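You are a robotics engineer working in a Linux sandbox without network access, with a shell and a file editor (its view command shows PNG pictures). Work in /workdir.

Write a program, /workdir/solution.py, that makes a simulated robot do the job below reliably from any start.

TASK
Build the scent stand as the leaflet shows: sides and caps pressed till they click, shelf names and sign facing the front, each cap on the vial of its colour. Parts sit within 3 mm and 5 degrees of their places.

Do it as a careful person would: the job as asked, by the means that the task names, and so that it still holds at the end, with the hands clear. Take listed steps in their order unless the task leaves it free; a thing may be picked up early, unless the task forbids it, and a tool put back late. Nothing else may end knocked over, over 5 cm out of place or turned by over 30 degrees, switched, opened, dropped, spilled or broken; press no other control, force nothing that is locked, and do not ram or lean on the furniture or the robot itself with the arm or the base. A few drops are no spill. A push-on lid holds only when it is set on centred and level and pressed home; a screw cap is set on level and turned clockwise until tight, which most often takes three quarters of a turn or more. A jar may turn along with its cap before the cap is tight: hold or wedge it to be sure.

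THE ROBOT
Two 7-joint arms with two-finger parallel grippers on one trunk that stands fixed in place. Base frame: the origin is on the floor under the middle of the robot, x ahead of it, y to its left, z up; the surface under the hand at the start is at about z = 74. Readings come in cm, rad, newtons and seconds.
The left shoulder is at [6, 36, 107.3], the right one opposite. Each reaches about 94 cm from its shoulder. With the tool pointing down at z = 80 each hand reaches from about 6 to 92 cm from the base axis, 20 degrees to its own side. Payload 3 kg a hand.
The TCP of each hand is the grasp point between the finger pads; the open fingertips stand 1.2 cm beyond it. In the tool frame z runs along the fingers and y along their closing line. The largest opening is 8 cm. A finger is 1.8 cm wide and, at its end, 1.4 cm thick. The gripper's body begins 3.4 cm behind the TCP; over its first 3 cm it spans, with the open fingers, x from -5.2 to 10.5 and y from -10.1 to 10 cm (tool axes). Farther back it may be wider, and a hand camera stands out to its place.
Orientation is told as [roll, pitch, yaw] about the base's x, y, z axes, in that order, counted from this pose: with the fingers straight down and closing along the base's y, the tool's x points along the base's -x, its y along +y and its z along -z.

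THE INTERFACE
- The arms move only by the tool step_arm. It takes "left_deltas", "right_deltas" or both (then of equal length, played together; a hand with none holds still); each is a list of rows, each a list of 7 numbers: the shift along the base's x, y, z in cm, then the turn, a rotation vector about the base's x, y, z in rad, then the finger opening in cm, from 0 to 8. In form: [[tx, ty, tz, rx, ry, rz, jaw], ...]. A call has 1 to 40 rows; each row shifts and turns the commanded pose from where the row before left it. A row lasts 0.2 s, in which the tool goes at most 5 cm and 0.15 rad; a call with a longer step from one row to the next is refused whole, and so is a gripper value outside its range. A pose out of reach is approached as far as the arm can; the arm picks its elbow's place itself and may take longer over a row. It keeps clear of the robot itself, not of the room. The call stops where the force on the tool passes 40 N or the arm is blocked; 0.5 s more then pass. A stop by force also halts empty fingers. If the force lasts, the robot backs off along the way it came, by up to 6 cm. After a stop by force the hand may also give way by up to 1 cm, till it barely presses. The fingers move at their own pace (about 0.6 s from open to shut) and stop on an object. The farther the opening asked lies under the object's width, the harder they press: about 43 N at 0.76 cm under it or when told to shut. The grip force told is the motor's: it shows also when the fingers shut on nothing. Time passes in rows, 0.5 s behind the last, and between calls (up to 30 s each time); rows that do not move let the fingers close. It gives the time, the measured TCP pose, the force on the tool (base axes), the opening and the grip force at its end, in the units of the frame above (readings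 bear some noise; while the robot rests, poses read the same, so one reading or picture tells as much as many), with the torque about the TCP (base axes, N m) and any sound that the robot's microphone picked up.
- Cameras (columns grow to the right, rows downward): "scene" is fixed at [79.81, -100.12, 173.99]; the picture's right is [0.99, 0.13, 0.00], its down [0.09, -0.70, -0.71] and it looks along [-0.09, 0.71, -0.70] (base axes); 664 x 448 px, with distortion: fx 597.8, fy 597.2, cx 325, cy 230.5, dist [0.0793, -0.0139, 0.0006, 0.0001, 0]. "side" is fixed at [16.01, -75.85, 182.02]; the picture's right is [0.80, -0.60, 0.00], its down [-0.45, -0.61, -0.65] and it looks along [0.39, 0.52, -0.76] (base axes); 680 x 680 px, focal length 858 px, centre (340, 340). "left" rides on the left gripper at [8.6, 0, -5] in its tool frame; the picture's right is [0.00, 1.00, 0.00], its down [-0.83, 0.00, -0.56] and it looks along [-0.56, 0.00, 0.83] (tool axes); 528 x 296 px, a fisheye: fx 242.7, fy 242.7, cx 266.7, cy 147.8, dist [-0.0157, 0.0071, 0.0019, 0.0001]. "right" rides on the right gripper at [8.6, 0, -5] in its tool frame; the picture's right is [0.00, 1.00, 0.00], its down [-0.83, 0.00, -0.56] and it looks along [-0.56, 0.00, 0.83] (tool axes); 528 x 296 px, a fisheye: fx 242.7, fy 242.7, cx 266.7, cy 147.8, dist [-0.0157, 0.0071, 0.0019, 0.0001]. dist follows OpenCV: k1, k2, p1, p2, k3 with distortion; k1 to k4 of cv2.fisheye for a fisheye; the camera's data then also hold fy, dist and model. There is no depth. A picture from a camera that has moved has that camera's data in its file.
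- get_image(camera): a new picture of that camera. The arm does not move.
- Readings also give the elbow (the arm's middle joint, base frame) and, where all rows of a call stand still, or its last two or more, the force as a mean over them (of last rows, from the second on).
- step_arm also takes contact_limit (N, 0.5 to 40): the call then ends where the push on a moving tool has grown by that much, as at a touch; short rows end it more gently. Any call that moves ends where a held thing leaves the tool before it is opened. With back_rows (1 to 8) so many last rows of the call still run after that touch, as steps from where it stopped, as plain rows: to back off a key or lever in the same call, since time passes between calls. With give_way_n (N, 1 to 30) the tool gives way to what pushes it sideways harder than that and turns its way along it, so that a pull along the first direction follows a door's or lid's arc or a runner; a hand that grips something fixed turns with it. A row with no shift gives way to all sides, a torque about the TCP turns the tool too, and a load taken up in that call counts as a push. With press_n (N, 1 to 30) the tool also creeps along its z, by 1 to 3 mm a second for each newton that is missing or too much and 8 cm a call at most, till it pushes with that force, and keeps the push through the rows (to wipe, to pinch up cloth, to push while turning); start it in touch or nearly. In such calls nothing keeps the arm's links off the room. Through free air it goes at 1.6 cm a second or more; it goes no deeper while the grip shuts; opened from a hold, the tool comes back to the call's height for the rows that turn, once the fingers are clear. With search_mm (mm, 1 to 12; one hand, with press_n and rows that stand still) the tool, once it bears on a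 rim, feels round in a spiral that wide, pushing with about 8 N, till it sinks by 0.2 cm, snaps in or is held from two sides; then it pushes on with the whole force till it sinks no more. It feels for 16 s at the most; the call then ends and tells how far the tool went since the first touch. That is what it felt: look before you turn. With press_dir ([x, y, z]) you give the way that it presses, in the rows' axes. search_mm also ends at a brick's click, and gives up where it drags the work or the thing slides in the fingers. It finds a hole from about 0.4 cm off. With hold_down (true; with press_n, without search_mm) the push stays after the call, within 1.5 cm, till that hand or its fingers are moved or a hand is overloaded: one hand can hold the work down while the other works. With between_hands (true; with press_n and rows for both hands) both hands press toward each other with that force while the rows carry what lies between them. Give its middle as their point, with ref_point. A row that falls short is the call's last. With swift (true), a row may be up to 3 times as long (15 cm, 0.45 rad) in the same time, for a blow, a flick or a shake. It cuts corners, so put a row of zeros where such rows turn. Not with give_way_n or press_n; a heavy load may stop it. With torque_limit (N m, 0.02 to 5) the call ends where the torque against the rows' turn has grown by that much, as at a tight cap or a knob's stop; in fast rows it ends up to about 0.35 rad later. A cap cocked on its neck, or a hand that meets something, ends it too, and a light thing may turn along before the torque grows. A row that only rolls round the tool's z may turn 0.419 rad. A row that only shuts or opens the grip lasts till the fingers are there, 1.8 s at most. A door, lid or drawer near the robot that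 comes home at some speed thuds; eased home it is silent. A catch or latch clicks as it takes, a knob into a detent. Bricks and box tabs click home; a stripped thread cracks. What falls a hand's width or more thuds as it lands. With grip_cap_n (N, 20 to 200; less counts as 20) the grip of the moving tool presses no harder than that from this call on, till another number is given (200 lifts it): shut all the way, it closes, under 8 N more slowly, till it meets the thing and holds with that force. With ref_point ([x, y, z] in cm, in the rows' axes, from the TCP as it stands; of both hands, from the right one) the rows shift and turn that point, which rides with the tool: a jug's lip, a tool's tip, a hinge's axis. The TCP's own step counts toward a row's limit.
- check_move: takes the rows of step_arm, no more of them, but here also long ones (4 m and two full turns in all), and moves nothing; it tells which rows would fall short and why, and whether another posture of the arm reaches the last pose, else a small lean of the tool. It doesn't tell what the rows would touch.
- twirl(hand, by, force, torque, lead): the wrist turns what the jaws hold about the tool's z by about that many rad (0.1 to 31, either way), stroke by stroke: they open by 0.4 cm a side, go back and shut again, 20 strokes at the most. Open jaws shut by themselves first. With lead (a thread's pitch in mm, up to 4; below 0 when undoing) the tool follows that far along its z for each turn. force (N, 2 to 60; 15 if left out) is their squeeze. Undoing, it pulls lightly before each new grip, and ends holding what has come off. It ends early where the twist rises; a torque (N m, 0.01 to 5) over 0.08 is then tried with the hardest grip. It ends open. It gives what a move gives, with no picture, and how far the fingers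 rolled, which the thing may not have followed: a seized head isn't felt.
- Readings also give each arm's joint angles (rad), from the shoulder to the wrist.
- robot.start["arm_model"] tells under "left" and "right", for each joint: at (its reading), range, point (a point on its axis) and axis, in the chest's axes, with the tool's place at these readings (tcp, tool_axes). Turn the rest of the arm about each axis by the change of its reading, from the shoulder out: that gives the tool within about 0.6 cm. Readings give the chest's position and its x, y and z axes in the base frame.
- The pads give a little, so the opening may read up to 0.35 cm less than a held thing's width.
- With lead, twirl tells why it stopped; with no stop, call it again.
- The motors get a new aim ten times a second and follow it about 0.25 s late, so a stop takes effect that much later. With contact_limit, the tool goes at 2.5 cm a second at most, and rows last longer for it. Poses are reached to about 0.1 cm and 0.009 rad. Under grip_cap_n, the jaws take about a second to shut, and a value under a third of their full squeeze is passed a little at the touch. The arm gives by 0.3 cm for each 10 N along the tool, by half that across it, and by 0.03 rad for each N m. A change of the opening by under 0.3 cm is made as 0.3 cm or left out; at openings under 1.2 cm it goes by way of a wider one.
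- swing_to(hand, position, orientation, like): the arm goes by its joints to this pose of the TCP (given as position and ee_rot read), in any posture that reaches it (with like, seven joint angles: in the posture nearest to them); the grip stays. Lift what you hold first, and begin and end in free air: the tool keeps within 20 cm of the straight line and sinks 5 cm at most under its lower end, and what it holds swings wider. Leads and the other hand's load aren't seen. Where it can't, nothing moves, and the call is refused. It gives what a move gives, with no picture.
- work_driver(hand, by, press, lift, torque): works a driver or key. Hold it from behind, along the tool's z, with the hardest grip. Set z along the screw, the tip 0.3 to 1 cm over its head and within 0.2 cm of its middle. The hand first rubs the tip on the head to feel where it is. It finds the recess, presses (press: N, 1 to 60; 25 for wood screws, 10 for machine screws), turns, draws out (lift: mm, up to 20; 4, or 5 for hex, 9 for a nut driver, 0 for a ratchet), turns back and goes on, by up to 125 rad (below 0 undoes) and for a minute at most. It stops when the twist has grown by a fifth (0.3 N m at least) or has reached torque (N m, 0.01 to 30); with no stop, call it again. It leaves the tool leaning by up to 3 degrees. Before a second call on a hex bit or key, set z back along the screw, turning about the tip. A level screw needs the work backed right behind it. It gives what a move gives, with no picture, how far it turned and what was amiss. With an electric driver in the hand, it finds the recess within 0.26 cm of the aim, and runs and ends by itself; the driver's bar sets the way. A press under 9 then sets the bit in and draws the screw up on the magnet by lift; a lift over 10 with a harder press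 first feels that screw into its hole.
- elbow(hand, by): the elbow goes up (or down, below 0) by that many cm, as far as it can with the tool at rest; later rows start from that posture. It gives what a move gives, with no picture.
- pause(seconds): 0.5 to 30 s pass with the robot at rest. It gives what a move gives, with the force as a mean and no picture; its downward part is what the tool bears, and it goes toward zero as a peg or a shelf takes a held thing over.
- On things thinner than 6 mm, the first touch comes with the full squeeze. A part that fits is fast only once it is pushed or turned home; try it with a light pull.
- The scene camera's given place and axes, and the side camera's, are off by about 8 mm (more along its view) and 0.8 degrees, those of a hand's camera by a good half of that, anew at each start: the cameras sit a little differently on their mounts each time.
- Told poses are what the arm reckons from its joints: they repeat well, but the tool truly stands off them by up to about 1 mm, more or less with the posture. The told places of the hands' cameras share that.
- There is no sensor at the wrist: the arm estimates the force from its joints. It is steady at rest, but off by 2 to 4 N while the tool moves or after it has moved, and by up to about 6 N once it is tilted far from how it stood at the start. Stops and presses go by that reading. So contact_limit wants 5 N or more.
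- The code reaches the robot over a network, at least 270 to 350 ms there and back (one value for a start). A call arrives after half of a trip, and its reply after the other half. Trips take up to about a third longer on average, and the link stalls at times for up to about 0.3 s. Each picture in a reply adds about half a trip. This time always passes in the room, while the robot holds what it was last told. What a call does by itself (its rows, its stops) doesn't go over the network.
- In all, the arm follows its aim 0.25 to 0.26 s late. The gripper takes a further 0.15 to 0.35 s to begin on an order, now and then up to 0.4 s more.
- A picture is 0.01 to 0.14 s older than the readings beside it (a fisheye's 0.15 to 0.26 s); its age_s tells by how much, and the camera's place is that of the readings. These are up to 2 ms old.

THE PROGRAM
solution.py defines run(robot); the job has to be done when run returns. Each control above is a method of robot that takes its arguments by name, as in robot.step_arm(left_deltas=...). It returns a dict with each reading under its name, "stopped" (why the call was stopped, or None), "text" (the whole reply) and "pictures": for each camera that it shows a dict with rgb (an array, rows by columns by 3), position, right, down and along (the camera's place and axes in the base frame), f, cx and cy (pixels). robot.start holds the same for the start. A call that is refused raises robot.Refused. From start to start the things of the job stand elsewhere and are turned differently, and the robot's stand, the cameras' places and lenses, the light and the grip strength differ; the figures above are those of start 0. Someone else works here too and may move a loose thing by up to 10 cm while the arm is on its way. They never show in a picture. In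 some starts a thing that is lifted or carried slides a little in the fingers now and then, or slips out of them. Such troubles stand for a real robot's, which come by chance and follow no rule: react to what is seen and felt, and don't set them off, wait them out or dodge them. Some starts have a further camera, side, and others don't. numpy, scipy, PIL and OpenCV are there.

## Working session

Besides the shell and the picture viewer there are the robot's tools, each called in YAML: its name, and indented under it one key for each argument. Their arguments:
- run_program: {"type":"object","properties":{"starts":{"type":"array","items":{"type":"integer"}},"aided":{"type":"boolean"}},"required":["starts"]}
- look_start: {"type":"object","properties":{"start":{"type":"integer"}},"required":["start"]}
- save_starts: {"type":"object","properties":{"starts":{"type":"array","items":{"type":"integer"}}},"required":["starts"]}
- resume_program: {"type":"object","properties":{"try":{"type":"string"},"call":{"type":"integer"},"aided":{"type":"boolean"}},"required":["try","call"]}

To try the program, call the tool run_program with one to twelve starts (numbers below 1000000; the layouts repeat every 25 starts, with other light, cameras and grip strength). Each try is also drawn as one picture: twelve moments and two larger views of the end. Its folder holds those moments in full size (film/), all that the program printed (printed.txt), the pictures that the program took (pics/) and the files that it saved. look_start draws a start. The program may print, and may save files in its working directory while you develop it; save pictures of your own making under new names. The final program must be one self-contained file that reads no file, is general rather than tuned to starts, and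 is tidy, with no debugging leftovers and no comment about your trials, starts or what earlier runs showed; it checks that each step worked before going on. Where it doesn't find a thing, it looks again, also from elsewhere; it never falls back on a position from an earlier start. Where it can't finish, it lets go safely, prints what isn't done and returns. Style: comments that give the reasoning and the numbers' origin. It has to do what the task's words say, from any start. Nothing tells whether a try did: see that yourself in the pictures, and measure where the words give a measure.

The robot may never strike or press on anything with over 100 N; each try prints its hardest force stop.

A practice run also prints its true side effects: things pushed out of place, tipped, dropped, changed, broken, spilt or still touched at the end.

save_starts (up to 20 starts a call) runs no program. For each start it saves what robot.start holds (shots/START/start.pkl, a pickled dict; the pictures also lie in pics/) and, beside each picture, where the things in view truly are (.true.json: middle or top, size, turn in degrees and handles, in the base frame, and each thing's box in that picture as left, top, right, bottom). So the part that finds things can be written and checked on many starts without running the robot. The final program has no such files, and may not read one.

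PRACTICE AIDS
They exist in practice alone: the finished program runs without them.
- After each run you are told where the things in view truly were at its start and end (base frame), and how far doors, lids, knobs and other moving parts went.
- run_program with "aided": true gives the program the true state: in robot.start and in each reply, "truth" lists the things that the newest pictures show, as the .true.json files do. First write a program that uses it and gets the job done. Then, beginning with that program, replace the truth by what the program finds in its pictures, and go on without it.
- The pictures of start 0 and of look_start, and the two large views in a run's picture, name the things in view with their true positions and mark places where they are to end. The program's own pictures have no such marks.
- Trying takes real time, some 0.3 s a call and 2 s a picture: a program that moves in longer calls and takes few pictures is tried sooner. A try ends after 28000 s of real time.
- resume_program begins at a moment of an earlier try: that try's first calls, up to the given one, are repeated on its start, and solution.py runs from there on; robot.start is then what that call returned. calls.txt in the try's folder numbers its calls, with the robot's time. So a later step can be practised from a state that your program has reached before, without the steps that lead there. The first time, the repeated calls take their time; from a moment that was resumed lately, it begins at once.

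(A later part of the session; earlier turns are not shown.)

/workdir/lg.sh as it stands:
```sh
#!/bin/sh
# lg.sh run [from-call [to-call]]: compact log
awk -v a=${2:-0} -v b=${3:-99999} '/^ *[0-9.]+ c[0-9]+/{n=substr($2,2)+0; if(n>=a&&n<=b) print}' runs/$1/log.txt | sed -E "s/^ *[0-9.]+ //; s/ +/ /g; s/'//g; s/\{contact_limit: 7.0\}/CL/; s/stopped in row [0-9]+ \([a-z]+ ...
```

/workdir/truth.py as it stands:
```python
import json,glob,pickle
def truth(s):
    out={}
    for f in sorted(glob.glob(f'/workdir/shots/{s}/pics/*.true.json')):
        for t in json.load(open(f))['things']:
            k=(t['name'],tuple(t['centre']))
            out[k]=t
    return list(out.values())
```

```bash
cd /workdir && sed -n 28,78p src/60_planner.py
```

```text
        return cells[..., 0], cells[..., 1]

    def shortfall(self, points, margin):
        """How far each set of points must rise to keep `margin` beside things and half of it above them."""
        if margin not in self.grown:
            width = 2 * int(np.ceil(margin / self.STEP - 0.3)) + 1
            disc = cv2.getStructuringElement(cv2.MORPH_ELLIPSE, (width, width))
            self.grown[margin] = cv2.dilate(self.grown[0], disc) + margin / 2
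        return (self.grown[margin][self.cells(points)] - points[..., 2]).max(axis=-1)

    def room_for(self, points, margins):
        """For each set of points, the share of the margins that it keeps."""
        kept = np.ones(len(points), bool)
        share = np.zeros(len(points))
        for margin in margins:
            kept[kept] = self.shortfall(points[kept], margin) < 0
            share += kept / len(margins)
        return share

    def distance_to(self, height):
        """For each spot, how far it is from anything that reaches above a height."""
        return ndimage.distance_transform_edt(self.grown[0] <= height) * self.STEP


# For each arm and grip: the best tool pose; its score, which is the tightest of its margins, below 0 if there
# is no such pose and 1 if all are ample; and its merit, which also tells ample ones apart.
Stances = namedtuple('Stances', 'tools scores merits')
# An arm takes a part with a grip at the tool pose `pick` and brings the tool to `place`, and so the part to
# `goal`.  If there is a `second` grip, the other hand takes it over there.
Plan = namedtuple('Plan', 'score arm grip pick place goal second', defaults=(None, None))


class Planner:
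    FINGER_MARGINS = (0.15, 0.35, 0.55)       # the fingers' shape is known well,
    BODY_MARGINS = (0.2, 0.4, 0.6, 1.0, 1.6)  # the body's and the forearm's less so
    TRAVEL_MARGIN = 3.0
    TRAVEL_FLOOR = TABLE + VIAL_HEIGHT + 1  # clears a vial that someone has moved into the way
    STEEPEST = 56  # degrees from the vertical; beyond it the gripper's body meets the table
    STAGE = np.array([[30, -40], [70, 40]])  # where parts may be set down: both hands reach most of it
    MEETING = np.array([50, 0, 115])         # where parts change hands: a gripper's width above the finished stand

    def __init__(self, arms, room):
        self.arms, self.room = arms, room
        self.shunned = []  # tool poses at which something went wrong

    def stances(self, thing, others, grips):
        spins = np.array([pose(axes=about('z', spin)) for spin in (range(0, 360, 15) if thing.round else [0])])
        tools = thing.pose @ spins @ np.array([grip.tool for grip in grips])[:, None]
        tilt = tilt_of(-tools[..., :3, 2])
        # The fingers close level, as far as the part lets them: a round one always does, to within half a spin.
        worth = (tilt < self.STEEPEST) & (np.abs(tools[..., 2, 1]) < (0.13 if thing.round else 0.63))
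```

```bash
cd /workdir && cat src/80_job.py
```

```text
# ---------------------------------------------------------------------------
# Handling the parts
# ---------------------------------------------------------------------------

class Hands(Scene):
    """Taking, setting down and mounting one part; each step checks itself and raises Trouble if it failed."""

    HOVER = 6.0  # a part is looked at from at least this far above its grip
    PRESS = 30   # N; the most that the robot's own press gives
    SEATED = 0.5  # cm; a part that is not home lies at least twice this off it, on a peg or a rim

    def __init__(self, robot):
        super().__init__(robot)
        self.subject = None  # the part that is being handled

    def approach(self, arm, tool, height):
        """Bring the tool to at least `height` above a pose, in the posture that was planned for it."""
        self.travel(arm, shifted(tool, height * UP))
        arm.lift_elbow()

    def hover_over(self, thing, arm, grip, tool):
        """Bring the fingers over a thing, look at it, and give `tool` corrected by what is seen."""
        self.subject, believed, arm.jaw = thing, thing.pose, grip.opening
        self.approach(arm, tool, self.HOVER)
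        if not self.refit([thing], [self.look(arm)]):
            raise Trouble(f'the {thing.name} is not where it was')
        thing.pose[2, 3] = (thing.pose[2, 3] + believed[2, 3]) / 2  # one view from above tells heights poorly
        return thing.pose @ inverse(believed) @ tool

    def descend(self, arm, tool, to):
        """Move level till over a tool pose, then down to `to` cm above it."""
        self.move(arm, shifted(tool, max(to, arm.aim[2, 3] - tool[2, 3]) * UP), shifted(tool, to * UP), pace=0.3)

    def reach_for(self, thing, plan):
        """Bring the open fingers to their places at a thing, and give the tool's pose there."""
        arm, tool = plan.arm, self.hover_over(thing, plan.arm, plan.grip, plan.pick)
        near = shifted(tool, 2.5 * unit(UP - tool[2, 1] * tool[:3, 1]))  # the last bit goes along the pads
        self.descend(arm, near, self.HOVER - 2.5)
        self.move(arm, near, tool, pace=0.3, contact_limit=Arm.TOUCH)
        return tool

    def drag(self, shelf, plan):
        arm, way = plan.arm, (plan.goal - shelf.pose)[:3, 3]
        tool = self.reach_for(shelf, plan)
        # The fingers have 0.5 cm of play in the pockets.
        self.move(arm, shifted(tool, way + 0.5 * unit(way)), pace=0.1, contact_limit=Arm.TOUCH)
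        shelf.pose = shifted(shelf.pose, way)
        self.rise(arm)
        self.check_left(arm, shelf)

    def check_left(self, arm, thing):
        """Look at what a hand has just left on the table."""
        if not self.refit([thing], [self.look(arm)]):
            raise Trouble(f'the {thing.name} did not stay where it was left')

    def take(self, thing, plan):
        arm = plan.arm
        self.shut(arm, thing, plan.grip, self.reach_for(thing, plan))
        try:
            self.move(arm, shifted(arm.aim, 2.5 * UP), pace=0.25)
            gripped = thing.pose
            self.see_load(arm)
            if thing.gap_to(gripped) > 0.9:
                raise Trouble(f'the {thing.name} has slid in the fingers')
        except Trouble:  # here it can still go back to where it came from
            if arm.load:
                self.lower(arm)
            raise

    def shut(self, arm, thing, grip, tool):
        # Shut at full speed, a finger would strike the part; steps of 0.45 cm make the touch gentle.
        opening = arm.set_jaw(*(grip.width + np.array([0.9, 0.45, 0])), 0)
        if not -0.7 < opening - grip.width < 0.4:  # the pads give
            arm.set_jaw(max(grip.opening, opening))
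            raise Trouble(f'the fingers missed the {thing.name}')
        off = (inverse(arm.pose) @ tool)[:3, 3] * (1, 0, 1)  # along y the fingers have centred it
        arm.load, arm.hold, arm.grip = thing, pose(off) @ inverse(tool) @ thing.pose, grip

    def let_go(self, arm):
        arm.load = None
        arm.set_jaw(arm.grip.opening)
        self.rise(arm)

    def lower(self, arm):
        """Let a load down till it touches something, and let go of it."""
        arm.feel(shifted(arm.aim, (TABLE + FINGERTIP - arm.aim[2, 3]) * UP))
        arm.load.pose = arm.pose @ arm.hold
        self.let_go(arm)

    def rise(self, arm):
        arm.relax()
        self.move(arm, shifted(arm.aim, self.HOVER * UP), pace=0.3)

    def see_load(self, arm):
        """Correct the pose in which an arm holds its load; give the view, and whether the load was recognised."""
        view = self.look(arm)
        arm.load.pose = view.tool @ arm.hold
        arm.load.pose, support = held_pose(arm.load, view, self.things(arm.load))
        arm.hold = inverse(view.tool) @ arm.load.pose
        return view, support > 0.33

    def aimed(self, arm, goal):
        """The tool pose that brings what the arm holds to `goal`; a round thing keeps its spin."""
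        if arm.load.round:
            goal = goal @ pose(axes=about('z', heading_of((inverse(goal) @ arm.aim @ arm.hold)[:3, 0])))
        return goal @ inverse(arm.hold)

    def set_down(self, plan):
        arm, thing = plan.arm, plan.arm.load
        self.approach(arm, plan.place, 3)
        self.see_load(arm)
        tool = self.aimed(arm, plan.goal)
        self.descend(arm, tool, 3)
        arm.feel(shifted(tool, -0.3 * UP))
        thing.pose = tool @ arm.hold
        self.let_go(arm)
        self.check_left(arm, thing)

    def put_away(self, arm):
        """Set down what an arm holds: upright if the grip allows that, else as it hangs from the fingers."""
        thing, others = arm.load, self.things(arm.load)
        for axes, others_then in ((np.eye(3), others), (FINGERS_DOWN @ arm.hold[:3, :3], None)):
            plan = self.planner.staging(thing, others, *self.planner.holding(arm), axes, others_then)
            if plan:
                return self.set_down(plan)
        self.travel(arm, self.planner.over_open_table(arm, others))
        self.lower(arm)
        raise Trouble(f'the {thing.name} had to be put down anyhow')

    def hand_over(self, plan):
        """Pass a part to the other hand, which stands it upright."""
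        giver, taker, thing = plan.arm, self.other(plan.arm), plan.arm.load
        self.travel(giver, plan.place)
        self.see_load(giver)
        tool, taker.jaw = thing.pose @ plan.second.tool, plan.second.opening
        way = taker.way_out(tool)
        self.fly(taker, way[-1])
        try:
            self.move(taker, way[0], backed(tool, 4), pace=0.5)
            self.move(taker, tool, pace=0.3, contact_limit=Arm.TOUCH)
            self.shut(taker, thing, plan.second, tool)
            giver.load = None
            giver.set_jaw(plan.grip.opening)
        finally:  # whichever hand is empty has to leave the way it came
            empty = giver if taker.load else taker
            self.move(empty, backed(empty.aim, 4), *empty.way_out(empty.aim)[[0, -1]], pace=0.4)
        self.put_away(taker)

    def line_up(self, arm):
        """Bring what an arm holds just above its home, by sight; give the tool pose that has it home."""
        part = arm.load
        for _ in range(3):
            view, recognised = self.see_load(arm)
            if not recognised:
                raise Trouble(f'the {part.name} has shifted in the fingers')
            if not self.refit(self.stand, [view]):
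                raise Trouble('the stand is not where it was')
            if part.round:  # a vial has 0.1 cm of play in its pocket, a shelf a little less on its pegs
                fit([view], [Body(part.bearers, (0.08, 0.08, 0.03, 0.002, 0.002, 0.005))], self.things(), (4, 3))
            tool = self.aimed(arm, part.home)
            error = np.linalg.norm((tool - arm.aim)[:2, 3]) + 10 * np.linalg.norm(turn_between(arm.aim, tool))
            self.descend(arm, tool, part.depth + 1.5)
            if error < 0.5:  # a larger correction is worth a look of its own
                break
        return tool

    def insert(self, plan):
        arm, part, clicks = plan.arm, plan.arm.load, self.link.clicks
        self.approach(arm, plan.place, part.depth + 2)
        tool = self.line_up(arm)

        def short():
            part.pose = arm.pose @ arm.hold
            arm.check_load()
            return arm.pose[2, 3] - tool[2, 3]

        # While it presses, the tool gives way sideways: else the tight fits jam.
        arm.feel(shifted(tool, -0.1 * UP))
        arm.press(8, 6, give_way_n=2)
        if short() > 0.6 * part.depth:  # it bears on the rim
            arm.press(10, 6, search_mm=4)
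        if not -0.8 < short() < 0.6 * part.depth:
            raise Trouble(f'the {part.name} did not go in')
        if self.link.clicks == clicks if part.clicks else short() > 0.2:  # a shelf may bind on its pegs
            arm.press(self.PRESS, 12, give_way_n=2)
        part.pose, part.pushes, part.jammed = part.home, 0, False
        self.let_go(arm)
        view, seen = self.look(arm), part.at(part.home)
        self.refit(self.stand + [part], [view])
        body = Body([seen], np.repeat([0.3, 0.03], 3))
        fit([view], [body], self.things(part) + [seen], (8, 4, 3))
        if part.clicks and self.link.clicks > clicks:
            part.mounted = True
        elif body.support < 0.5 or seen.gap_to(part.home) > self.SEATED:
            raise Trouble(f'the {part.name} does not sit in its place')
        else:
            part.mounted = not part.clicks

    def push_home(self, part):
        """Push a part that sits in its place with the fingertips till it clicks."""
        pushes, clicks = pushes_for(part), self.link.clicks
        stances = self.planner.stances(part, self.things(part), pushes)
        plan = self.planner.join(pushes, stances, stances, part.home)
        if not plan:
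            raise Trouble(f'no hand can get at the {part.name} to press it')
        arm, tool = plan.arm, self.hover_over(part, plan.arm, plan.grip, plan.pick)
        self.descend(arm, tool, 3)
        arm.feel(shifted(tool, -0.1 * UP))
        arm.press(self.PRESS, 10, give_way_n=2)
        for _ in range(6):  # 0.1 cm more adds about 3 N, till the robot's own limit of 40 N stops it
            if self.link.clicks > clicks or arm.step([[0, 0, -0.1, 0, 0, 0, 0]])['stopped']:
                break
        proud = (arm.pose - part.home @ plan.grip.tool)[2, 3] > 0.3  # the task's tolerance
        self.rise(arm)
        part.pushes += 1
        # What is down and has borne the hardest push twice can only have clicked before, unheard among other noises.
        if self.link.clicks > clicks or part.pushes >= 2 and not proud:
            part.pose, part.mounted = part.home, True
        elif proud:
            part.jammed = True
            raise Trouble(f'the {part.name} has jammed')


# ---------------------------------------------------------------------------
# The job
# ---------------------------------------------------------------------------

class Job(Hands):
    ATTEMPTS = 8  # at one step
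    STEPS = 7     # for one part: it may have to be cleared of others, stood up, brought nearer, mounted and pushed
    FAIR = 0.35   # a plan that scores less is worth looking for a detour

    @property
    def undone(self):
        return [part for part in self.parts if not part.mounted]

    def carry_out(self, part, plan, finish):
        fallen = not part.upright
        self.take(part, plan)
        finish(plan)
        if fallen:  # it may have lain on the mark that tells its faces apart
            self.review(part.middle, [part])

    def set_aside(self, part, then=None):
        """Move a part into the open; tell whether a hand could.

        Best is upright on a spot from which it can go home, among the things that will be there `then`.
        """
        others = self.things(part)
        picks = self.planner.picks(part, others)
        plan = self.planner.staging(part, others, *picks, others_then=then or others)
        for axes in [part.pose[:3, :3], *FACES]:
            plan = plan or self.planner.staging(part, others, *picks, axes)
        if plan:
            self.carry_out(part, plan, self.set_down)
        return bool(plan)

    def slide(self, part):
        """Slide a shelf to where it is easier to take; tell whether a hand could."""
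        plan = part.kind == 'shelf' and part.upright and self.planner.dragging(part, self.things(part))
        if plan:
            self.drag(part, plan)
        return bool(plan)

    def make_room(self, part):
        """Set a part aside if the growing stand would put it out of the gripper's reach."""
        def access():
            return [self.planner.picks(part, things)[1].scores.max(initial=0) for things in (self.things(part), then)]

        earlier = self.parts[:self.parts.index(part)]
        then = self.things(part, *earlier) + [thing.at(thing.home) for thing in earlier]
        now, later = access()
        if max(now, later) < self.FAIR and self.slide(part):
            now, later = access()
        if later < min(0.5, now):
            self.set_aside(part, then)

    def best_plan(self, part):
        """A plan that takes a part home; or else one that stands it where such a plan is to be had."""
        others = self.things(part)
        plan = self.planner.homeward(part, others)(part.pose) if part.upright else None
        if plan and plan.score > self.FAIR:
            return plan, self.insert
        picks = self.planner.picks(part, others)
        detour = self.planner.staging(part, others, *picks, others_then=others)
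        if plan and not (detour and detour.score > plan.score + 0.15):
            return plan, self.insert
        passing = None if detour and (part.upright or detour.score > 0.5) else self.planner.hand_over(part, *picks)
        if passing and not (detour and detour.score > passing.score):
            return passing, self.hand_over
        return detour, self.set_down

    def clear_around(self, part):
        """No hand can do anything with a part where it lies: move it, or a loose neighbour, into the open."""
        def gap(thing):
            return part.shape.distance(apply(inverse(part.pose) @ thing.pose, thing.shape.skin)).min()

        near = sorted((thing for thing in self.undone if gap(thing) < 10), key=gap)
        if not (self.slide(part) or any(map(self.set_aside, near))):
            raise Trouble(f'no hand can get at the {part.name}')

    def advance(self):
        """Bring the first part that is not mounted one step nearer to it."""
        part, *later = self.undone
        self.subject = part
        if part.gap_to(part.home) < self.SEATED * (1 + part.clicks) and not part.jammed:
            if part.clicks:
                self.push_home(part)
            else:
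                part.pose, part.mounted = part.home, True
            return
        # What has fallen on the part would be lifted with it, and what lies on the stand would be built in.
        if any(self.set_aside(thing) for thing in later if beneath(part, thing) or beneath(thing, part.at(part.home))):
            return
        plan, finish = self.best_plan(part)
        if plan:
            self.carry_out(part, plan, finish)
        else:
            self.clear_around(part)

    def empty_hands(self):
        for arm in self.arms:
            if arm.load:
                self.rise(arm)
                self.put_away(arm)

    def clear_hands(self):
        """Park both arms.  A wrist may have wound itself up: rows can't undo that, a swing in free air can."""
        for arm in self.arms:
            try:
                arm.relax()
                self.park(arm)
            except Trouble:
                with suppress(Trouble):
                    arm.go(shifted(arm.aim, 15 * UP), pace=0.4)
        for arm in self.arms:
            with suppress(Trouble):
                arm.swing(arm.parking, arm.usual_joints)

    def recover(self):
        """After trouble: set down what is still held, get the hands clear, and see anew where things are."""
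        if not self.planner:
            self.clear_hands()
            return
        self.planner.shunned += [arm.aim for arm in self.arms]
        subject = self.subject or self.board
        centre = self.board.middle if subject.pose is None else subject.middle
        lost = [thing for thing in self.undone if thing.pose is None or thing is subject and thing not in self.loads]
        try:
            self.empty_hands()
        finally:
            self.clear_hands()
        self.review(centre, lost)

    def persist(self, step, *arguments):
        """Do a step, and after trouble set things right and do it again."""
        for attempt in range(self.ATTEMPTS):
            try:
                if attempt:
                    self.recover()
                return step(*arguments)
            except Trouble:
                if attempt == self.ATTEMPTS - 1:
                    raise
        return None

    def prepare(self):
        self.persist(self.survey)
        for part in self.parts:
            self.persist(self.make_room, part)

    def build(self):
        """Mount the parts in the leaflet's order, then look the stand over; what is amiss is mounted again."""
        steps = Counter()
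        while self.undone:
            part = self.undone[0]
            steps[part] += 1
            if steps[part] > self.STEPS:
                raise Trouble(f'the {part.name} would not go to its place')
            self.persist(self.advance)
            if not self.undone:
                self.subject = None
                self.persist(self.review, self.board.middle)

    def leave(self):
        """End with nothing in the hands and both away from the table."""
        for _ in range(self.ATTEMPTS):
            with suppress(Trouble):
                self.empty_hands()
        self.clear_hands()


def run(robot):
    job = Job(robot)
    try:
        job.prepare()
        job.build()
    except Trouble as trouble:
        print(f'Not finished: {trouble}.  Not in place: {", ".join(part.name for part in job.undone) or "nothing known"}.')
    finally:
        job.leave()
```

```bash
cd /workdir && cat src/70_scene.py; cat exp/trace.py
```

```text
# ---------------------------------------------------------------------------
# Keeping track of the scene
# ---------------------------------------------------------------------------

def area_around(point, reach):
    return np.clip(point[:2] + [[-reach], [reach]], *AREA)


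class Scene:
    """The things on the table, and the moves that the arms make to look at them."""

    # Camera place, heading and lean for the left hand; the right hand's are their mirror images.
    # Together they see all of AREA from above, and its middle from four sides.
    SURVEY = (((50, 22, 118), 0, -22), ((40, 2, 104), 10, 8), ((64, -6, 106), 75, -8),
              ((62, 42, 108), -70, -2), ((80, 12, 112), -165, -12))
    # Qualities of a pose: worth a nearer look; better than any wrong thing gets; as good as a plain view gives.
    LIKELY, FOUND, SURE = 0.15, 0.3, 0.55
    NEAR_SLACK = (0.4, 0.4, 0.08, 0.002, 0.002, 0.03)  # told tool heights are off by up to 0.1 cm
    NEAR_REACHES = (12, 7, 4, 3)

    def __init__(self, robot):
        self.link = Link(robot)
        self.arms = [Arm(self.link, side) for side in ('right', 'left')]
        self.board, self.parts = make_kit()
        self.rack = Thing('rack', rack_shape())
        self.room = self.planner = None

    def things(self, *without):
        return [thing for thing in [self.board, self.rack] + self.parts if thing.pose is not None and thing not in without]

    @property
    def stand(self):
        return [thing for thing in self.things() if thing.mounted]

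    @property
    def loads(self):
        return [arm.load for arm in self.arms]

    @property
    def slots(self):
        """The poses of a side in the rack."""
        return [] if self.rack.pose is None else [self.rack.pose @ pose((x, 0, RACK_HEIGHT)) for x in RACK_SLOTS]

    def other(self, arm):
        return self.arms[arm is self.arms[0]]

    def move(self, arm, *waypoints, **options):
        """Move the tool and what it holds; any stop on the way is trouble."""
        stopped = arm.go(*waypoints, **options)
        arm.take_bearings()
        if arm.load:
            arm.load.pose = arm.aim @ arm.hold
            arm.check_load(stopped)
        if stopped:
            raise Trouble(f'the {arm.side} arm {stopped}')

    def fly(self, arm, goal):
        """Go over everything to `goal`, or to as near above it as is clear."""
        load = np.zeros((0, 3))
        if arm.load:  # it may slide down in the fingers unnoticed
            load = np.vstack([apply(shifted(arm.hold, sag * UP), arm.load.shape.skin) for sag in (0, 1.5)])
        if self.planner:
            waypoints = self.planner.route(arm, goal, self.things(*self.loads), load)
        else:  # nothing is known of the table yet: keep well above it
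            waypoints = [shifted(arm.aim, max(0, 106 - arm.aim[2, 3]) * UP), goal]
        self.move(arm, *waypoints, pace=0.7 if arm.load else 1)

    def park(self, arm):
        if np.linalg.norm(arm.aim[:3, 3] - arm.parking[:3, 3]) > 1:
            self.fly(arm, arm.parking)

    def travel(self, arm, goal):
        """Fly, once the other arm has made way."""
        self.park(self.other(arm))
        self.fly(arm, goal)

    def look(self, arm):
        picture = self.link.robot.get_image(camera=arm.side)['pictures'][arm.side]
        return View(arm, picture, arm.pose, arm.reading('opening'))

    def look_from(self, arm, tool):
        arm.jaw = 8.0
        self.travel(arm, tool)
        return self.look(arm)

    def look_at(self, points, distances, count, arms=None, normal=None, unlike=()):
        """Up to `count` views of some points, from different sides."""
        views, arms = [], [arm for arm in arms or self.arms if not arm.load]
        for _ in range(count):
            viewpoint = self.planner.viewpoint(points, self.things(), arms, distances, normal, [*unlike, *views])
            views += [self.look_from(*viewpoint)] if viewpoint else []
        return views

    def overview(self):
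        """Views of the whole table."""
        return [self.look_from(arm, arm.looking(np.multiply(eye, (1, arm.sign, 1)), heading * arm.sign, lean))
                for arm in self.arms if not arm.load for eye, heading, lean in self.SURVEY]

    def find(self, thing, views, area=AREA):
        """Search the views for a thing that stands upright; give the quality.  One that is not found has no pose."""
        found, where = best_of(search(thing, views, self.room, self.things(thing), area, pose(TABLE * UP)))
        thing.pose = where if found > self.FOUND else None
        return found * (found > self.FOUND)

    def find_rack(self, views, area=AREA):
        """While both sides stand in the rack, the three are found more surely together."""
        sides, loaded = self.parts[:2], Thing('rack', rack_shape(loaded=True))
        if all(side.pose is None for side in sides) and self.find(loaded, views, area):
            self.rack.pose = loaded.pose
            # The side next to the board is taken first, so that it is out of the way of the other.
            for side, place in zip(sides, sorted(self.slots, key=lambda place: place[1, 3])):
                side.pose = place
        else:
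            self.find(self.rack, views, area)

    def survey(self):
        """Find the whole kit, and learn how the hand cameras sit on their mounts."""
        views = self.overview()
        self.room = Room(views)
        # The large flat parts come first: the cameras' first correction rests on them.  Those that are
        # not sure yet are searched for again with the corrected cameras.
        planks = [self.board] + [part for part in self.parts if part.kind == 'shelf']
        unsure = [thing for thing in planks if self.find(thing, views) < self.SURE]
        self.calibrate(views)
        for thing in unsure:
            self.find(thing, views)
        self.find_rack(views)
        for part in self.parts:
            if part.pose is None:
                self.find(part, views)
        self.calibrate(views)
        self.room.carve(views, self.things())
        self.planner = Planner(self.arms, self.room)
        for thing in [self.board] + self.parts:
            if thing.pose is None:
                self.seek(thing, views)
        # Near views from all sides tell a camera's offset from that of the things it sees.
        near = [view for arm in self.arms for view in self.look_at(self.board.middle[None] + UP, (20, 24), 3, [arm])]
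        self.calibrate(views + near)
        for thing in self.things():
            if not thing.round:
                self.tell_faces(thing, views + near, 'z')
        self.calibrate(views + near)
        self.room.carve(near, self.things())

    def calibrate(self, views):
        bodies = [Body([thing], ON_TABLE) for thing in self.things()]
        fit(views, bodies, self.things(), (8, 6, 4, 3, 2.5), calibrate=True)

    def tell_faces(self, thing, views, axes):
        """Most parts have the same outline when turned over about one of `axes`: their marks tell the true way."""
        if not thing.shape.mark:
            return
        ways, more = [thing.at(way) for way in flips(thing, axes)], []
        normal, ink, blank, _ = thing.shape.mark
        for attempt in range(5):
            evidence = np.array([mark_evidence(way, views + more, self.things()) for way in ways])
            order = np.argsort(-evidence, kind='stable')
            if evidence[order[0]] - evidence[order[1]] > 1.5 or attempt == 4:
                break
            way = ways[order[attempt % 2]]
            more += self.look_at(apply(way.pose, np.vstack([ink, blank])[::5]), (20, 25, 31), 1,
                                 normal=way.pose[:3, :3] @ normal, unlike=more[:-1])
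        thing.pose = ways[order[0]].pose

    def seek(self, thing, views, last=None):
        """Find a thing, however it lies: in these views around its `last` pose, else in new ones of the whole table."""
        hints = [] if last is None else [last] + [thing.home] * bool(thing.bearers)
        if thing.kind == 'side':
            hints += [slot @ pose(axes=about('z', yaw)) for slot in self.slots for yaw in (0, 180)]
        others, reach = self.things(thing), thing.shape.radius
        for everywhere in (False, True):
            views = views + self.overview() if everywhere else views
            area = AREA if everywhere or last is None else area_around(apply(last, thing.shape.middle), 22)
            finds, tried = search_fallen(thing, views, self.room, others, area, hints), []
            for found, where in sorted(finds, key=lambda find: -find[0]):
                middle = thing.at(where).middle
                if found < self.LIKELY or len(tried) == 3:
                    break
                if any(np.linalg.norm(middle - other) < 2 + reach / 2 for other in tried):
                    continue
                tried.append(middle)
                thing.pose = where  # from afar, other things of its colour may look like it
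                near = self.look_at(apply(where, thing.shape.skin[::9]), (20 + reach, 26 + reach), 3)
                found, where = best_of(search_fallen(thing, (views + near)[-5:], self.room, others,
                                                     area_around(middle, reach + 4), [where]))
                thing.pose = where if found > self.FOUND else None
                if found > self.FOUND:
                    return self.tell_faces(thing, views + near, 'xyz')
        raise Trouble(f'the {thing.name} is not to be found')

    def refit(self, things, views):
        """Let the views correct where things that move as one stand; tell whether they are there at all."""
        body, before = Body(things, self.NEAR_SLACK), [thing.pose for thing in things]
        fit(views, [body], self.things(), self.NEAR_REACHES)
        # What is there meets two thirds of its edges or more, what is not meets a fifth by chance.
        there = body.support > 0.5 and body.weakest > 0.3
        for thing, old in zip(things, before):
            thing.pose = thing.pose if there else old
        return there

    def is_there(self, thing, views):
        """False if the views show a thing's place without it; an empty place has a quality of up to 0.2."""
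        return (shown_share(thing, views, self.things()) < 0.1
                or quality(thing.at(thing.pose), views, self.things(thing), np.repeat([0.1, 0.02], 3), (3, 2.5)) > 0.25)

    def follow_stand(self, views):
        """Correct where the stand is.  If it was moved, its uppermost plank shows where to; it does not turn round."""
        if self.refit(self.stand, views):
            return
        top = [thing for thing in self.stand if thing.kind in ('board', 'shelf')][-1]
        area = area_around(top.middle, 25)
        found, where = best_of(search(top, views, self.room, self.things(*self.stand), area, top.pose))
        if found > self.LIKELY:
            motion = max((way @ inverse(top.pose) for way in flips(top.at(where), 'z')), key=lambda motion: motion[0, 0])
            for thing in self.stand:
                thing.pose = motion @ thing.pose
        if not self.refit(self.stand, views):
            raise Trouble('the stand is not to be found')

    def review(self, centre, lost=()):
        """Look at a place from four sides, check all that should be there, and seek what is not, or is `lost`."""
        last = {thing: thing.pose for thing in lost}
        for thing in last:
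            thing.pose = None
        views = self.look_at(np.r_[centre[:2], TABLE + 3] + lattice((-8, -8, 0), (8, 8, 0), 4), (32, 38), 4)
        near = [thing for thing in self.things(*self.loads) if np.linalg.norm((thing.middle - centre)[:2]) < 22]
        if self.board in near:
            self.follow_stand(views)
        for thing in reversed(near):
            # Board and sides were checked as one.  A capped vial shows little of itself, but its cap shows well.
            vouched = [self.board] + [part.bearers[0] if part.round else part for part in self.stand if part.clicks]
            if thing not in vouched and not self.is_there(thing, views):
                last[thing], thing.pose, thing.mounted = thing.pose, None, False
        if self.rack in last:  # first, as sides may stand in it; it is only an obstacle, so not worth a longer search
            self.find_rack(views, area_around(last.pop(self.rack)[:3, 3], 22))
        for thing, old in last.items():
            if thing.pose is None:
                self.seek(thing, views, old)
        self.room.carve(views, self.things())




# ======================= development tracing (not part of the final program) =======================
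import pickle, time, traceback, re, os
_log=open('log.txt','w',buffering=1); _S={'job':None,'n':0,'calls':0,'troubles':[]}
_FAULTS=eval(open('/workdir/faults.txt').read()) if os.path.exists('/workdir/faults.txt') else {}
def _say(*a):
    t=_S["job"].link.readings.get("t",0) if _S["job"] else 0
    print('%6.1f c%d'%(t,_S['calls']),*a,file=_log)
def _f(x,n=2): return '['+' '.join('%.*f'%(n,v) for v in np.ravel(x))+']'
def _hl(T): return 'h%.0f l%.0f'%(heading_of(np.cross(T[:3,1],UP)),np.degrees(np.arcsin(np.clip(-T[2,0],-1,1))))
_call=Link.call
def _tcall(self,control,**a):
    _S['calls']+=1; side='left' if 'left_deltas' in a or a.get('hand')=='left' else 'right'
    try: r=_call(self,control,**a)
    except Trouble as e: _say('    REFUSED',control,str(e)[:200]); raise
    opts={k:v for k,v in a.items() if 'deltas' not in k and k not in('press_dir','position','orientation','like')}; heard=re.findall(r'heard:[^\n]*',r['text']); rows=np.array(a.get(side+'_deltas',[[0]*7]))
    q=r[side+'_joint angles']; odd=abs(q[4])>1.9 or q[5]<-0.1 or 'short' in r['text']
    _S.setdefault('joints',[]).append((_S['calls'],side,r[side+'_position'],r[side+'_ee_rot'],q,r[side+'_elbow']))
    if opts or r['stopped'] or heard or odd or not rows[:,:6].any():
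        _say('    ',side[0],opts or '',_f(r[side+'_position']),'F',_f(r[side+'_contact_force'],1),'open',r[side+'_opening'],(r['stopped'] or '').replace('the force on the tool','F').split(';')[0][:110],*heard,*re.findall(r'went since[^\n]*',r['text']),*(['Q'+_f(q)]+re.findall(r'[^\n]*short[^\n]*',r['text']))*odd)
    return r
Link.call=_tcall
def _overlay(v,things,scale=2):
    im=cv2.resize(v.rgb*(0.6+0.4*v.usable[...,None]).astype(np.float32),None,fx=scale,fy=scale,interpolation=cv2.INTER_CUBIC)
    P,N,I=v.edge_samples(things)
    if len(P):
        off,w=v.edge_offsets(P,N,2.5)
        for u,o,ww in zip((v.project(P)+.5)*scale-.5,off,w): cv2.circle(im,(int(round(u[0])),int(round(u[1]))),1,(0,255,0) if abs(o)<1 and ww>.1 else (255,0,255),-1)
    return np.ascontiguousarray(np.clip(im,0,255).astype(np.uint8)[:,:,::-1])
_look=Scene.look
def _tlook(self,arm):
    _S['calls']+=1; robot=self.link.robot
    class Spy:
        def get_image(s,**k): r=robot.get_image(**k); _S['truth']=r.get('truth'); return r
    self.link.robot=Spy()
    try: v=_look(self,arm)
    finally: self.link.robot=robot
    v.number=_S['calls']
    _S.setdefault('looks',{})[v.number]=dict(side=arm.side,tool=v.tool,aim=arm.aim,opening=arm.reading('opening'),mount=arm.told_mount@arm.mount,poses={t.name:t.pose.copy() for t in self.things()},mounted=[t.name for t in self.stand],load=arm.load and arm.load.name,hold=arm.hold,truth=_S['truth'])
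    return v
Scene.look=_tlook
_fit=fit
def fit(views,bodies,things,reaches,calibrate=False):
    _fit(views,bodies,things,reaches,calibrate)
    if not calibrate and views and not _S.get('quiet'):
        v=views[-1]; _say('   fit',v.number,*['%s%s %s %s s%.2f/%.2f n%d'%(b.things[0].name,'+'*(len(b.things)>1),_f(b.moved[:3]),_f(np.degrees(b.moved[3:]),1),b.support,b.weakest,b.samples) for b in bodies])
        cv2.imwrite('fit%03d.jpg'%v.number,_overlay(v,things),[1,88])
def _quietly(f,*a,**k):
    was=_S.get('quiet'); _S['quiet']=True
    try: return f(*a,**k)
    finally: _S['quiet']=was
def _traced_search(f):
    def g(thing,views,*a,**k):
        finds=_quietly(f,thing,views,*a,**k); q,P=best_of(finds)
        if not _S.get('quiet') and (q<.5 or _S['job'].planner): _say('  search',thing.name,'%.2f'%q,P is not None and _f(thing.at(P).middle,1)+' up'+_f(P[2,:3],1),'views',[v.number for v in views][-6:])
        return finds
    return g
search=_traced_search(search); search_fallen=_traced_search(search_fallen)
_quality=quality
def quality(thing,*a):
    P=thing.pose; q=_quietly(_quality,thing,*a)
    if not _S.get('quiet'): _S.setdefault('checks',[]).append('%s %.2f/%.2f'%(thing.name,q,thing.gap_to(P)))
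    return q
_hp=held_pose
def held_pose(thing,view,things):
    P0=thing.pose; P,s=_quietly(_hp,thing,view,things)
    M=inverse(view.tool)@P@inverse(P0)@view.tool
    _say('   held',view.number,thing.name,_f(M[:3,3]),_f(np.degrees(turn_between(np.eye(4),M)),1),'s%.2f'%s)
    cv2.imwrite('held%03d.jpg'%view.number,_overlay(view,[t for t in things if t is not thing]+[thing.at(P)]),[1,88])
    return P,s
_mc=mark_evidence
def mark_evidence(thing,*a):
    r=_mc(thing,*a); _S.setdefault('mc',{}).setdefault(thing.name,[]).append('%.1f'%r); return r
def _wrap(cls,name):
    f=getattr(cls,name)
    def g(self,*a,**k):
        d=[x.name if isinstance(x,Thing) else '%s %.2f %s > %s grip%s%s'%(x.arm.side,x.score,_hl(x.pick),_hl(x.place),_f(x.grip.tool[:3,3],1),_f(x.goal[:3,3],0)) if isinstance(x,Plan) else '' for x in a]
        _say(name,*d); mc=_S['mc']={}
        try: return f(self,*a,**k)
        except Trouble as e:
            if not getattr(e,'said',0): e.said=1; _say('!!',name,e); _S['troubles'].append('c%d %s: %s'%(_S['calls'],name,str(e)[-50:]))
            raise
        finally:
            if _S.get('checks'): _say('  checks',', '.join(_S.pop('checks')))
            if mc and name in('survey','seek'): _say('  marks',mc)
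            if name=='survey': _say([_f(as_values(a.mount),3) for a in self.arms]); _say({t.name:_f(t.middle[:2],1)+'%.0f'%heading_of(t.pose[:3,0]) for t in self.things()})
    setattr(cls,name,g)
for _n in 'survey take set_down insert seek push_home hand_over review recover put_away clear_around drag leave'.split(): _wrap(Job,_n)
_fly=Scene.fly
def _tfly(self,arm,goal):
    if 'random' in _FAULTS and 'drops' not in _FAULTS:
        r=np.random.default_rng([int(_S['key']*100),_FAULTS.get('seed',0)]); _FAULTS['drops']={p.name:[(0,.3)]*int(r.random()<_FAULTS['random'].get(p.kind,0)) for p in self.parts}
    drops=_FAULTS.get('drops',{}); near_home=arm.load and np.linalg.norm((goal@arm.hold-arm.load.home)[:2,3])<1.5
    if arm.load and drops.get(arm.load.name) and (near_home or drops[arm.load.name][0][1]<.5):  # practice only: let the part fall, to try the recovery
        rng=np.random.default_rng([int(_S['key']*100),_S['calls']]); f=rng.uniform(*drops[arm.load.name].pop(0))
        load=np.vstack([apply(shifted(arm.hold,sag*UP),arm.load.shape.skin) for sag in (0,1.5)]); way=self.planner.route(arm,goal,self.things(*self.loads),load)
        rows,poses=arm.rows_to(way,.35); k=min(len(poses),1+int(f*len(poses))); T=poses[k-1]
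        self.move(arm,*poses[2:k-1:3],pose(T[:3,3]+rng.normal(size=3)*(.5,.5,0),turn(rng.normal(size=3)*.05)@T[:3,:3]),pace=.7); _say('  FAULT',arm.load.name,'%.2f'%f,_f(arm.load.middle,1))
        arm.set_jaw(min(8,arm.grip.width+1.2)); arm.go(shifted(arm.aim,5*UP),pace=.5); arm.load.pose=arm.load.pose; arm.set_jaw(0); arm.check_load()
    return _fly(self,arm,goal)
Scene.fly=_tfly
def _state(j): return dict(things=[(t.pose,t.mounted,t.pushes) for t in [j.board,j.rack]+j.parts],room=vars(j.room),arms=[(a.mount,a.aim,a.jaw,a.strained) for a in j.arms],start=_S['start'],calls=_S['calls'])
_advance=Job.advance
def _tadvance(self,*a):
    if self.undone[0].name==_FAULTS.get('stop'): raise SystemError('stop')
    if not any(self.loads): pickle.dump(_state(self),open('ck%03d.pkl'%_S['calls'],'wb'))
    return _advance(self,*a)
Job.advance=_tadvance
_init=Job.__init__
class _Proxy:
    def __init__(s,robot,start): s._r=robot; s.start=start
    def __getattr__(s,k): return getattr(s._r,k)
def _tinit(self,robot):
    _S['job']=None; ck=None
    if 'arm_model' not in robot.start or robot.start['t']>0: ck=pickle.load(open(open('/workdir/resume.txt').read().strip(),'rb'))
    _S['start']=ck['start'] if ck else {**robot.start,'pictures':{k:{a:b for a,b in p.items() if a!='rgb'} for k,p in robot.start['pictures'].items()}}
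    _S['key']=round(_S['start']['left_position'][0],1); _say('key',_S['key'])
    _init(self,_Proxy(robot,_S['start']) if ck else robot); _S['job']=self
    if ck:
        _S['calls']=ck['calls']; self.room=Room.__new__(Room); vars(self.room).update(ck['room']); self.planner=Planner(self.arms,self.room); self.prepare=lambda:None
        self.link.readings=robot.start if 'left_position' in robot.start else robot.pause(seconds=0.5)
        for t,st in zip([self.board,self.rack]+self.parts,ck['things']): t.pose,t.mounted,t.pushes=st
        for a,st in zip(self.arms,ck['arms']): a.mount,a.aim,a.jaw,a.strained=st
Job.__init__=_tinit
if os.path.exists('/workdir/script.py'): exec(open('/workdir/script.py').read())
_run=run
def run(robot):
    t0=time.time()
    try: _run(robot)
    except Exception: _say(traceback.format_exc()); print(traceback.format_exc().strip().split('\n')[-1][-80:])
    finally:
        j=_S['job']; pickle.dump(dict(looks=_S.get('looks'),joints=_S.get('joints'),clutter=j.room and j.room.clutter,inland=j.room and j.room.inland),open('looks.pkl','wb'))
        _say('real %.0f s'%(time.time()-t0),'mounted',sum(p.mounted for p in j.parts),_S['troubles'])
```

```bash
cd /workdir && rm faults.txt; ls runs | tail -8; W=220 ./lg.sh 028_start80 1 110 | head -120
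```

```text
027_start63
027_start7
028_start76
028_start77
028_start78
028_start80
028_start81
028_start83
c36 marks {board: [21.2, -11.5], brown shelf: [3.9, .2], pink shelf: [-6.3, 0], cream shelf: [5.0, -.6], sign: [-.4, 8.0]}
c36 [[.192 .227 .134 -.007 .003 .010], [.318 .135 1.156 -.003 0 .004]]
c36 {board: [64.2 -6.6]177, rack: [71.8 29.3]-97, left side: [71.5 26.3]-97, right side: [72.2 32.3]-97, brown shelf: [74.2 16.7]-1, pink shelf: [82.8 -9.4]106, cream shelf: [68.3 7.6]-0, sign: [70.8 -24.7]-179, orange v
c36 take pink shelf right 1.00 h16 l16 > h180 l16 grip[0 .2 2.4][40 -2 74]
c39 fit 39 pink shelf [-.05 -.05 .24] [0 -.1 .1] s.68/.64 n285
c41 r CL [82.50 -9.55 76.52] F [-.3 -2.4 1.8] open 6.61 
c42 r [82.56 -9.53 76.85] F [.7 -2.8 5.0] open 4.75 
c44 held 44 pink shelf [0 .00 0] [0 .0 0] s.75
c44 set_down right 1.00 h16 l16 > h180 l16 grip[0 .2 2.4][40 -2 74]
c46 r {hand: right, by: np.float64(32.65567178913948)} [40.24 -2.40 85.10] F [-.4 -.8 0] open 4.75 
c47 held 47 pink shelf [0 .00 0] [0 0 0] s.82
c49 r CL [40.16 -2.47 76.87] F [-.7 .3 2.1] open 4.75 TOUCH
c50 r [40.16 -2.49 76.87] F [-.2 .2 1.9] open 6.55 
c52 fit 52 pink shelf [.23 -.01 -.01] [0 -.1 .3] s.74/.64 n285
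c52 take orange vial right .20 h23 l15 > h135 l15 grip[-.1 0 4.0][48 15 74]
c54 fit 54 orange vial [-.03 -.10 .02] [0 0 .0] s.86/.77 n35
c56 r CL [85.55 -27.50 78.00] F [.4 -1.5 2.0] open 4.27 
c57 r [85.51 -27.51 78.03] F [.9 -1.3 1.6] open 2.92 
c59 held 59 orange vial [0 0 .00] [0 0 0] s.93
c59 set_down right .20 h23 l15 > h135 l15 grip[-.1 0 4.0][48 15 74]
c61 r {hand: right, by: np.float64(32.65567178913948)} [47.50 14.94 86.54] F [.3 -1.5 .2] open 2.92 
c62 held 62 orange vial [0 0 0] [0 0 0] s.93
c64 r CL [47.65 14.97 78.03] F [-.4 -1.6 1.4] open 2.92 TOUCH
c65 r [47.59 14.90 78.04] F [-.5 -1.5 1.3] open 4.3 
c67 fit 67 orange vial [0 -.05 .02] [0 .0 0] s.91/.86 n57
c67 take left side left .42 h-7 l35 > h-93 l35 grip[0 2.7 6.8][73 -7 76]
c69 l [69.11 39.15 97.61] F [-1.3 1.8 2.1] open 2.5 Q[-1.37 1.21 1.55 2.07 -1.51 1.03 -3.64] left hand out of reach, approached as far as the arm can: row 33 (row 33: joint 7 at its end (1 is at the shoulder); short by 1
c69 !! take the left arm fell short
c69 recover
c70 l relax [69.12 39.11 97.66] F [2.1 -.7 1.4] open 2.5 
c71 l [69.10 39.12 97.68] F [2.1 -.7 1.4] open 2.5 Q[-1.37 1.15 1.52 2.07 -1.47 .98 -3.64] left hand out of reach, approached as far as the arm can: row 1 (row 1: joint 7 at its end (1 is at the shoulder); short by 1.2 c
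c72 l [69.12 39.10 99.34] F [-.6 1.8 .5] open 2.5 Q[-1.37 1.30 1.63 2.06 -1.55 1.15 -3.65] left hand out of reach, approached as far as the arm can: row 2 (row 2: joint 7 at its end (1 is at the shoulder); short by .8 cm
c73 r relax [58.02 -67.99 112.00] F [-.3 -2.4 1.8] open 4.3 
c74 l relax [57.99 67.93 111.98] F [.6 -.3 .8] open 2.5 
c74 review 
c82 seek left side 
c82 search left side .70 [71.5 26.3 82.6] up[0 .0 1.0] views [76, 78, 80, 82]
c88 search left side .74 [71.5 26.3 82.5] up[0 0 1.0] views [80, 82, 84, 86, 88]
c88 checks cream shelf .81/.08, brown shelf .77/.14, right side .83/.07, rack .76/.12
c88 take left side left .40 h-6 l35 > h-93 l35 grip[0 2.7 6.8][73 -7 76]
c90 l [74.13 25.31 93.97] F [-.1 -1.2 .3] open 2.5 Q[-.97 1.12 1.34 1.89 -1.54 .86 -3.65] left hand out of reach, approached as far as the arm can: row 5 (row 5: joint 7 at its end (1 is at the shoulder); short by .1 cm 
c90 !! take the left arm fell short
c90 recover
c91 l relax [74.11 25.35 94.07] F [-1.0 -.4 .6] open 2.5 
c92 l [74.11 25.34 94.07] F [-.9 -.2 .6] open 2.5 Q[-.97 1.11 1.34 1.89 -1.53 .86 -3.65] left hand out of reach, approached as far as the arm can: row 1 (row 1: joint 7 at its end (1 is at the shoulder); short by 1.9 cm 
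c93 l [74.16 25.39 94.58] F [-1.0 -.4 -.3] open 2.5 Q[-.98 1.14 1.37 1.89 -1.55 .89 -3.64] left hand out of reach, approached as far as the arm can: row 1 (row 1: joint 7 at its end (1 is at the shoulder); short by .4 cm
c94 r relax [58.02 -67.96 112.02] F [.1 -.8 1.4] open 4.3 
c95 l relax [58.01 67.93 111.99] F [1.5 -.2 -.7] open 2.5 
c95 review 
c103 seek left side 
c103 search left side .69 [71.5 26.3 82.5] up[0 0 1.0] views [97, 99, 101, 103]
c109 search left side .74 [71.5 26.4 82.5] up[0 0 1.0] views [101, 103, 105, 107, 109]
c109 checks cream shelf .81/.18, brown shelf .79/.10, right side .83/.06, rack .76/.12
c109 take left side left .39 h-6 l35 > h-93 l35 grip[0 2.7 6.8][73 -7 76]
```

```bash
cd /workdir && cat exp/t_j.py; ls exp; cat exp/lib.py | head -80
```

```text
import pickle,sys
D=pickle.load(open(f'/workdir/runs/{sys.argv[1]}/looks.pkl','rb'))
for n,side,p,r,q,e in D['joints']:
    if int(sys.argv[2])<=n<=int(sys.argv[3]): print(n,side[0],p,r,'Q',[round(x,2) for x in q],'E',[round(x) for x in e])
base0.py
cases.py
ck.py
dims.py
fit0.pkl
fitted.pkl
geo.py
lib.py
lint.py
ortho.py
ref.pkl
runs.py
src_017
src_022
src_024
src_025
src_026
stuck.py
sub.py
survey.py
t_basin.py
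t_capmark.py
t_col.py
t_cream.py
t_crop.py
t_dbg.py
t_dbg2.py
t_dbg3.py
t_dbg4.py
t_drop.py
t_edge.py
t_edge2.py
t_face.py
t_far.py
t_find.py
t_fit.py
t_flip.py
t_fore.py
t_hard.py
t_held.py
t_held2.py
t_j.py
t_mark.py
t_plan.py
t_plan2.py
t_plan3.py
t_pocket.py
t_prep.py
t_prof.py
t_push.py
t_rack.py
t_rack2.py
t_rack3.py
t_rect.py
t_review.py
t_seek.py
t_sheen.py
t_show.py
t_slides.py
t_slips.py
t_stat.py
t_survey.py
t_swivel.py
t_tab.py
trace.py
"""scratch: loads the src files as one namespace"""
import glob, pickle, sys, time
sys.path.insert(0,'/workdir')
for _f in sorted(glob.glob('/workdir/src/*.py')): exec(compile(open(_f).read(),_f,'exec'))
from truth import truth
class FakeRobot:
    class Refused(Exception): pass
    def __init__(s,n): s.start=pickle.load(open(f'/workdir/shots/{n%25}/start.pkl','rb'))
def save(f,im): cv2.imwrite(f,np.ascontiguousarray(np.clip(im,0,255).astype(np.uint8)[:,:,::-1]))
def fake_arms(s):
    link=Link(FakeRobot(s)); return {k:Arm(link,k) for k in('left','right')}
def load_survey(s,run='005'):
    arms=fake_arms(s); raw=pickle.load(open(glob.glob(f'/workdir/runs/{run}_start{s}/views.pkl')[0],'rb'))
    return arms,[View(arms[side],p,T,o) for side,p,T,o in raw]
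def kit_dict():
    b,parts=make_kit(); return {t.name:t for t in [b,Thing('rack',rack_shape())]+parts}
def true_kit(s):
    kit=kit_dict(); n=0; sides=[]
    for t in truth(s):
        name={'stand board':'board','name board':'sign'}.get(t['name'],t['name']); z=74
        if name=='stepped side': name=('left side','right side')[n]; n+=1; z=75.6; sides.append(t)
        if name in kit: kit[name].pose=pose((*t['centre'][:2],z),about('z',t['yaw']))
    if len(sides)==2: kit['rack'].pose=pose((*np.mean([t['centre'][:2] for t in sides],0),74),about('z',sides[0]['yaw']))
    return kit
def overlay(v,things,scale=2):
    im=cv2.resize(v.rgb*(0.6+0.4*v.usable[...,None]).astype(np.float32),None,fx=scale,fy=scale,interpolation=cv2.INTER_CUBIC)
    P,N,I=v.edge_samples(things)
    if len(P):
        off,w=v.edge_offsets(P,N,2.5)
        for u,o,ww in zip((v.project(P)+.5)*scale-.5,off,w): cv2.circle(im,(int(round(u[0])),int(round(u[1]))),int(scale>1.7),(0,255,0) if abs(o)<1 and ww>.1 else (255,0,255),-1)
    return im
```

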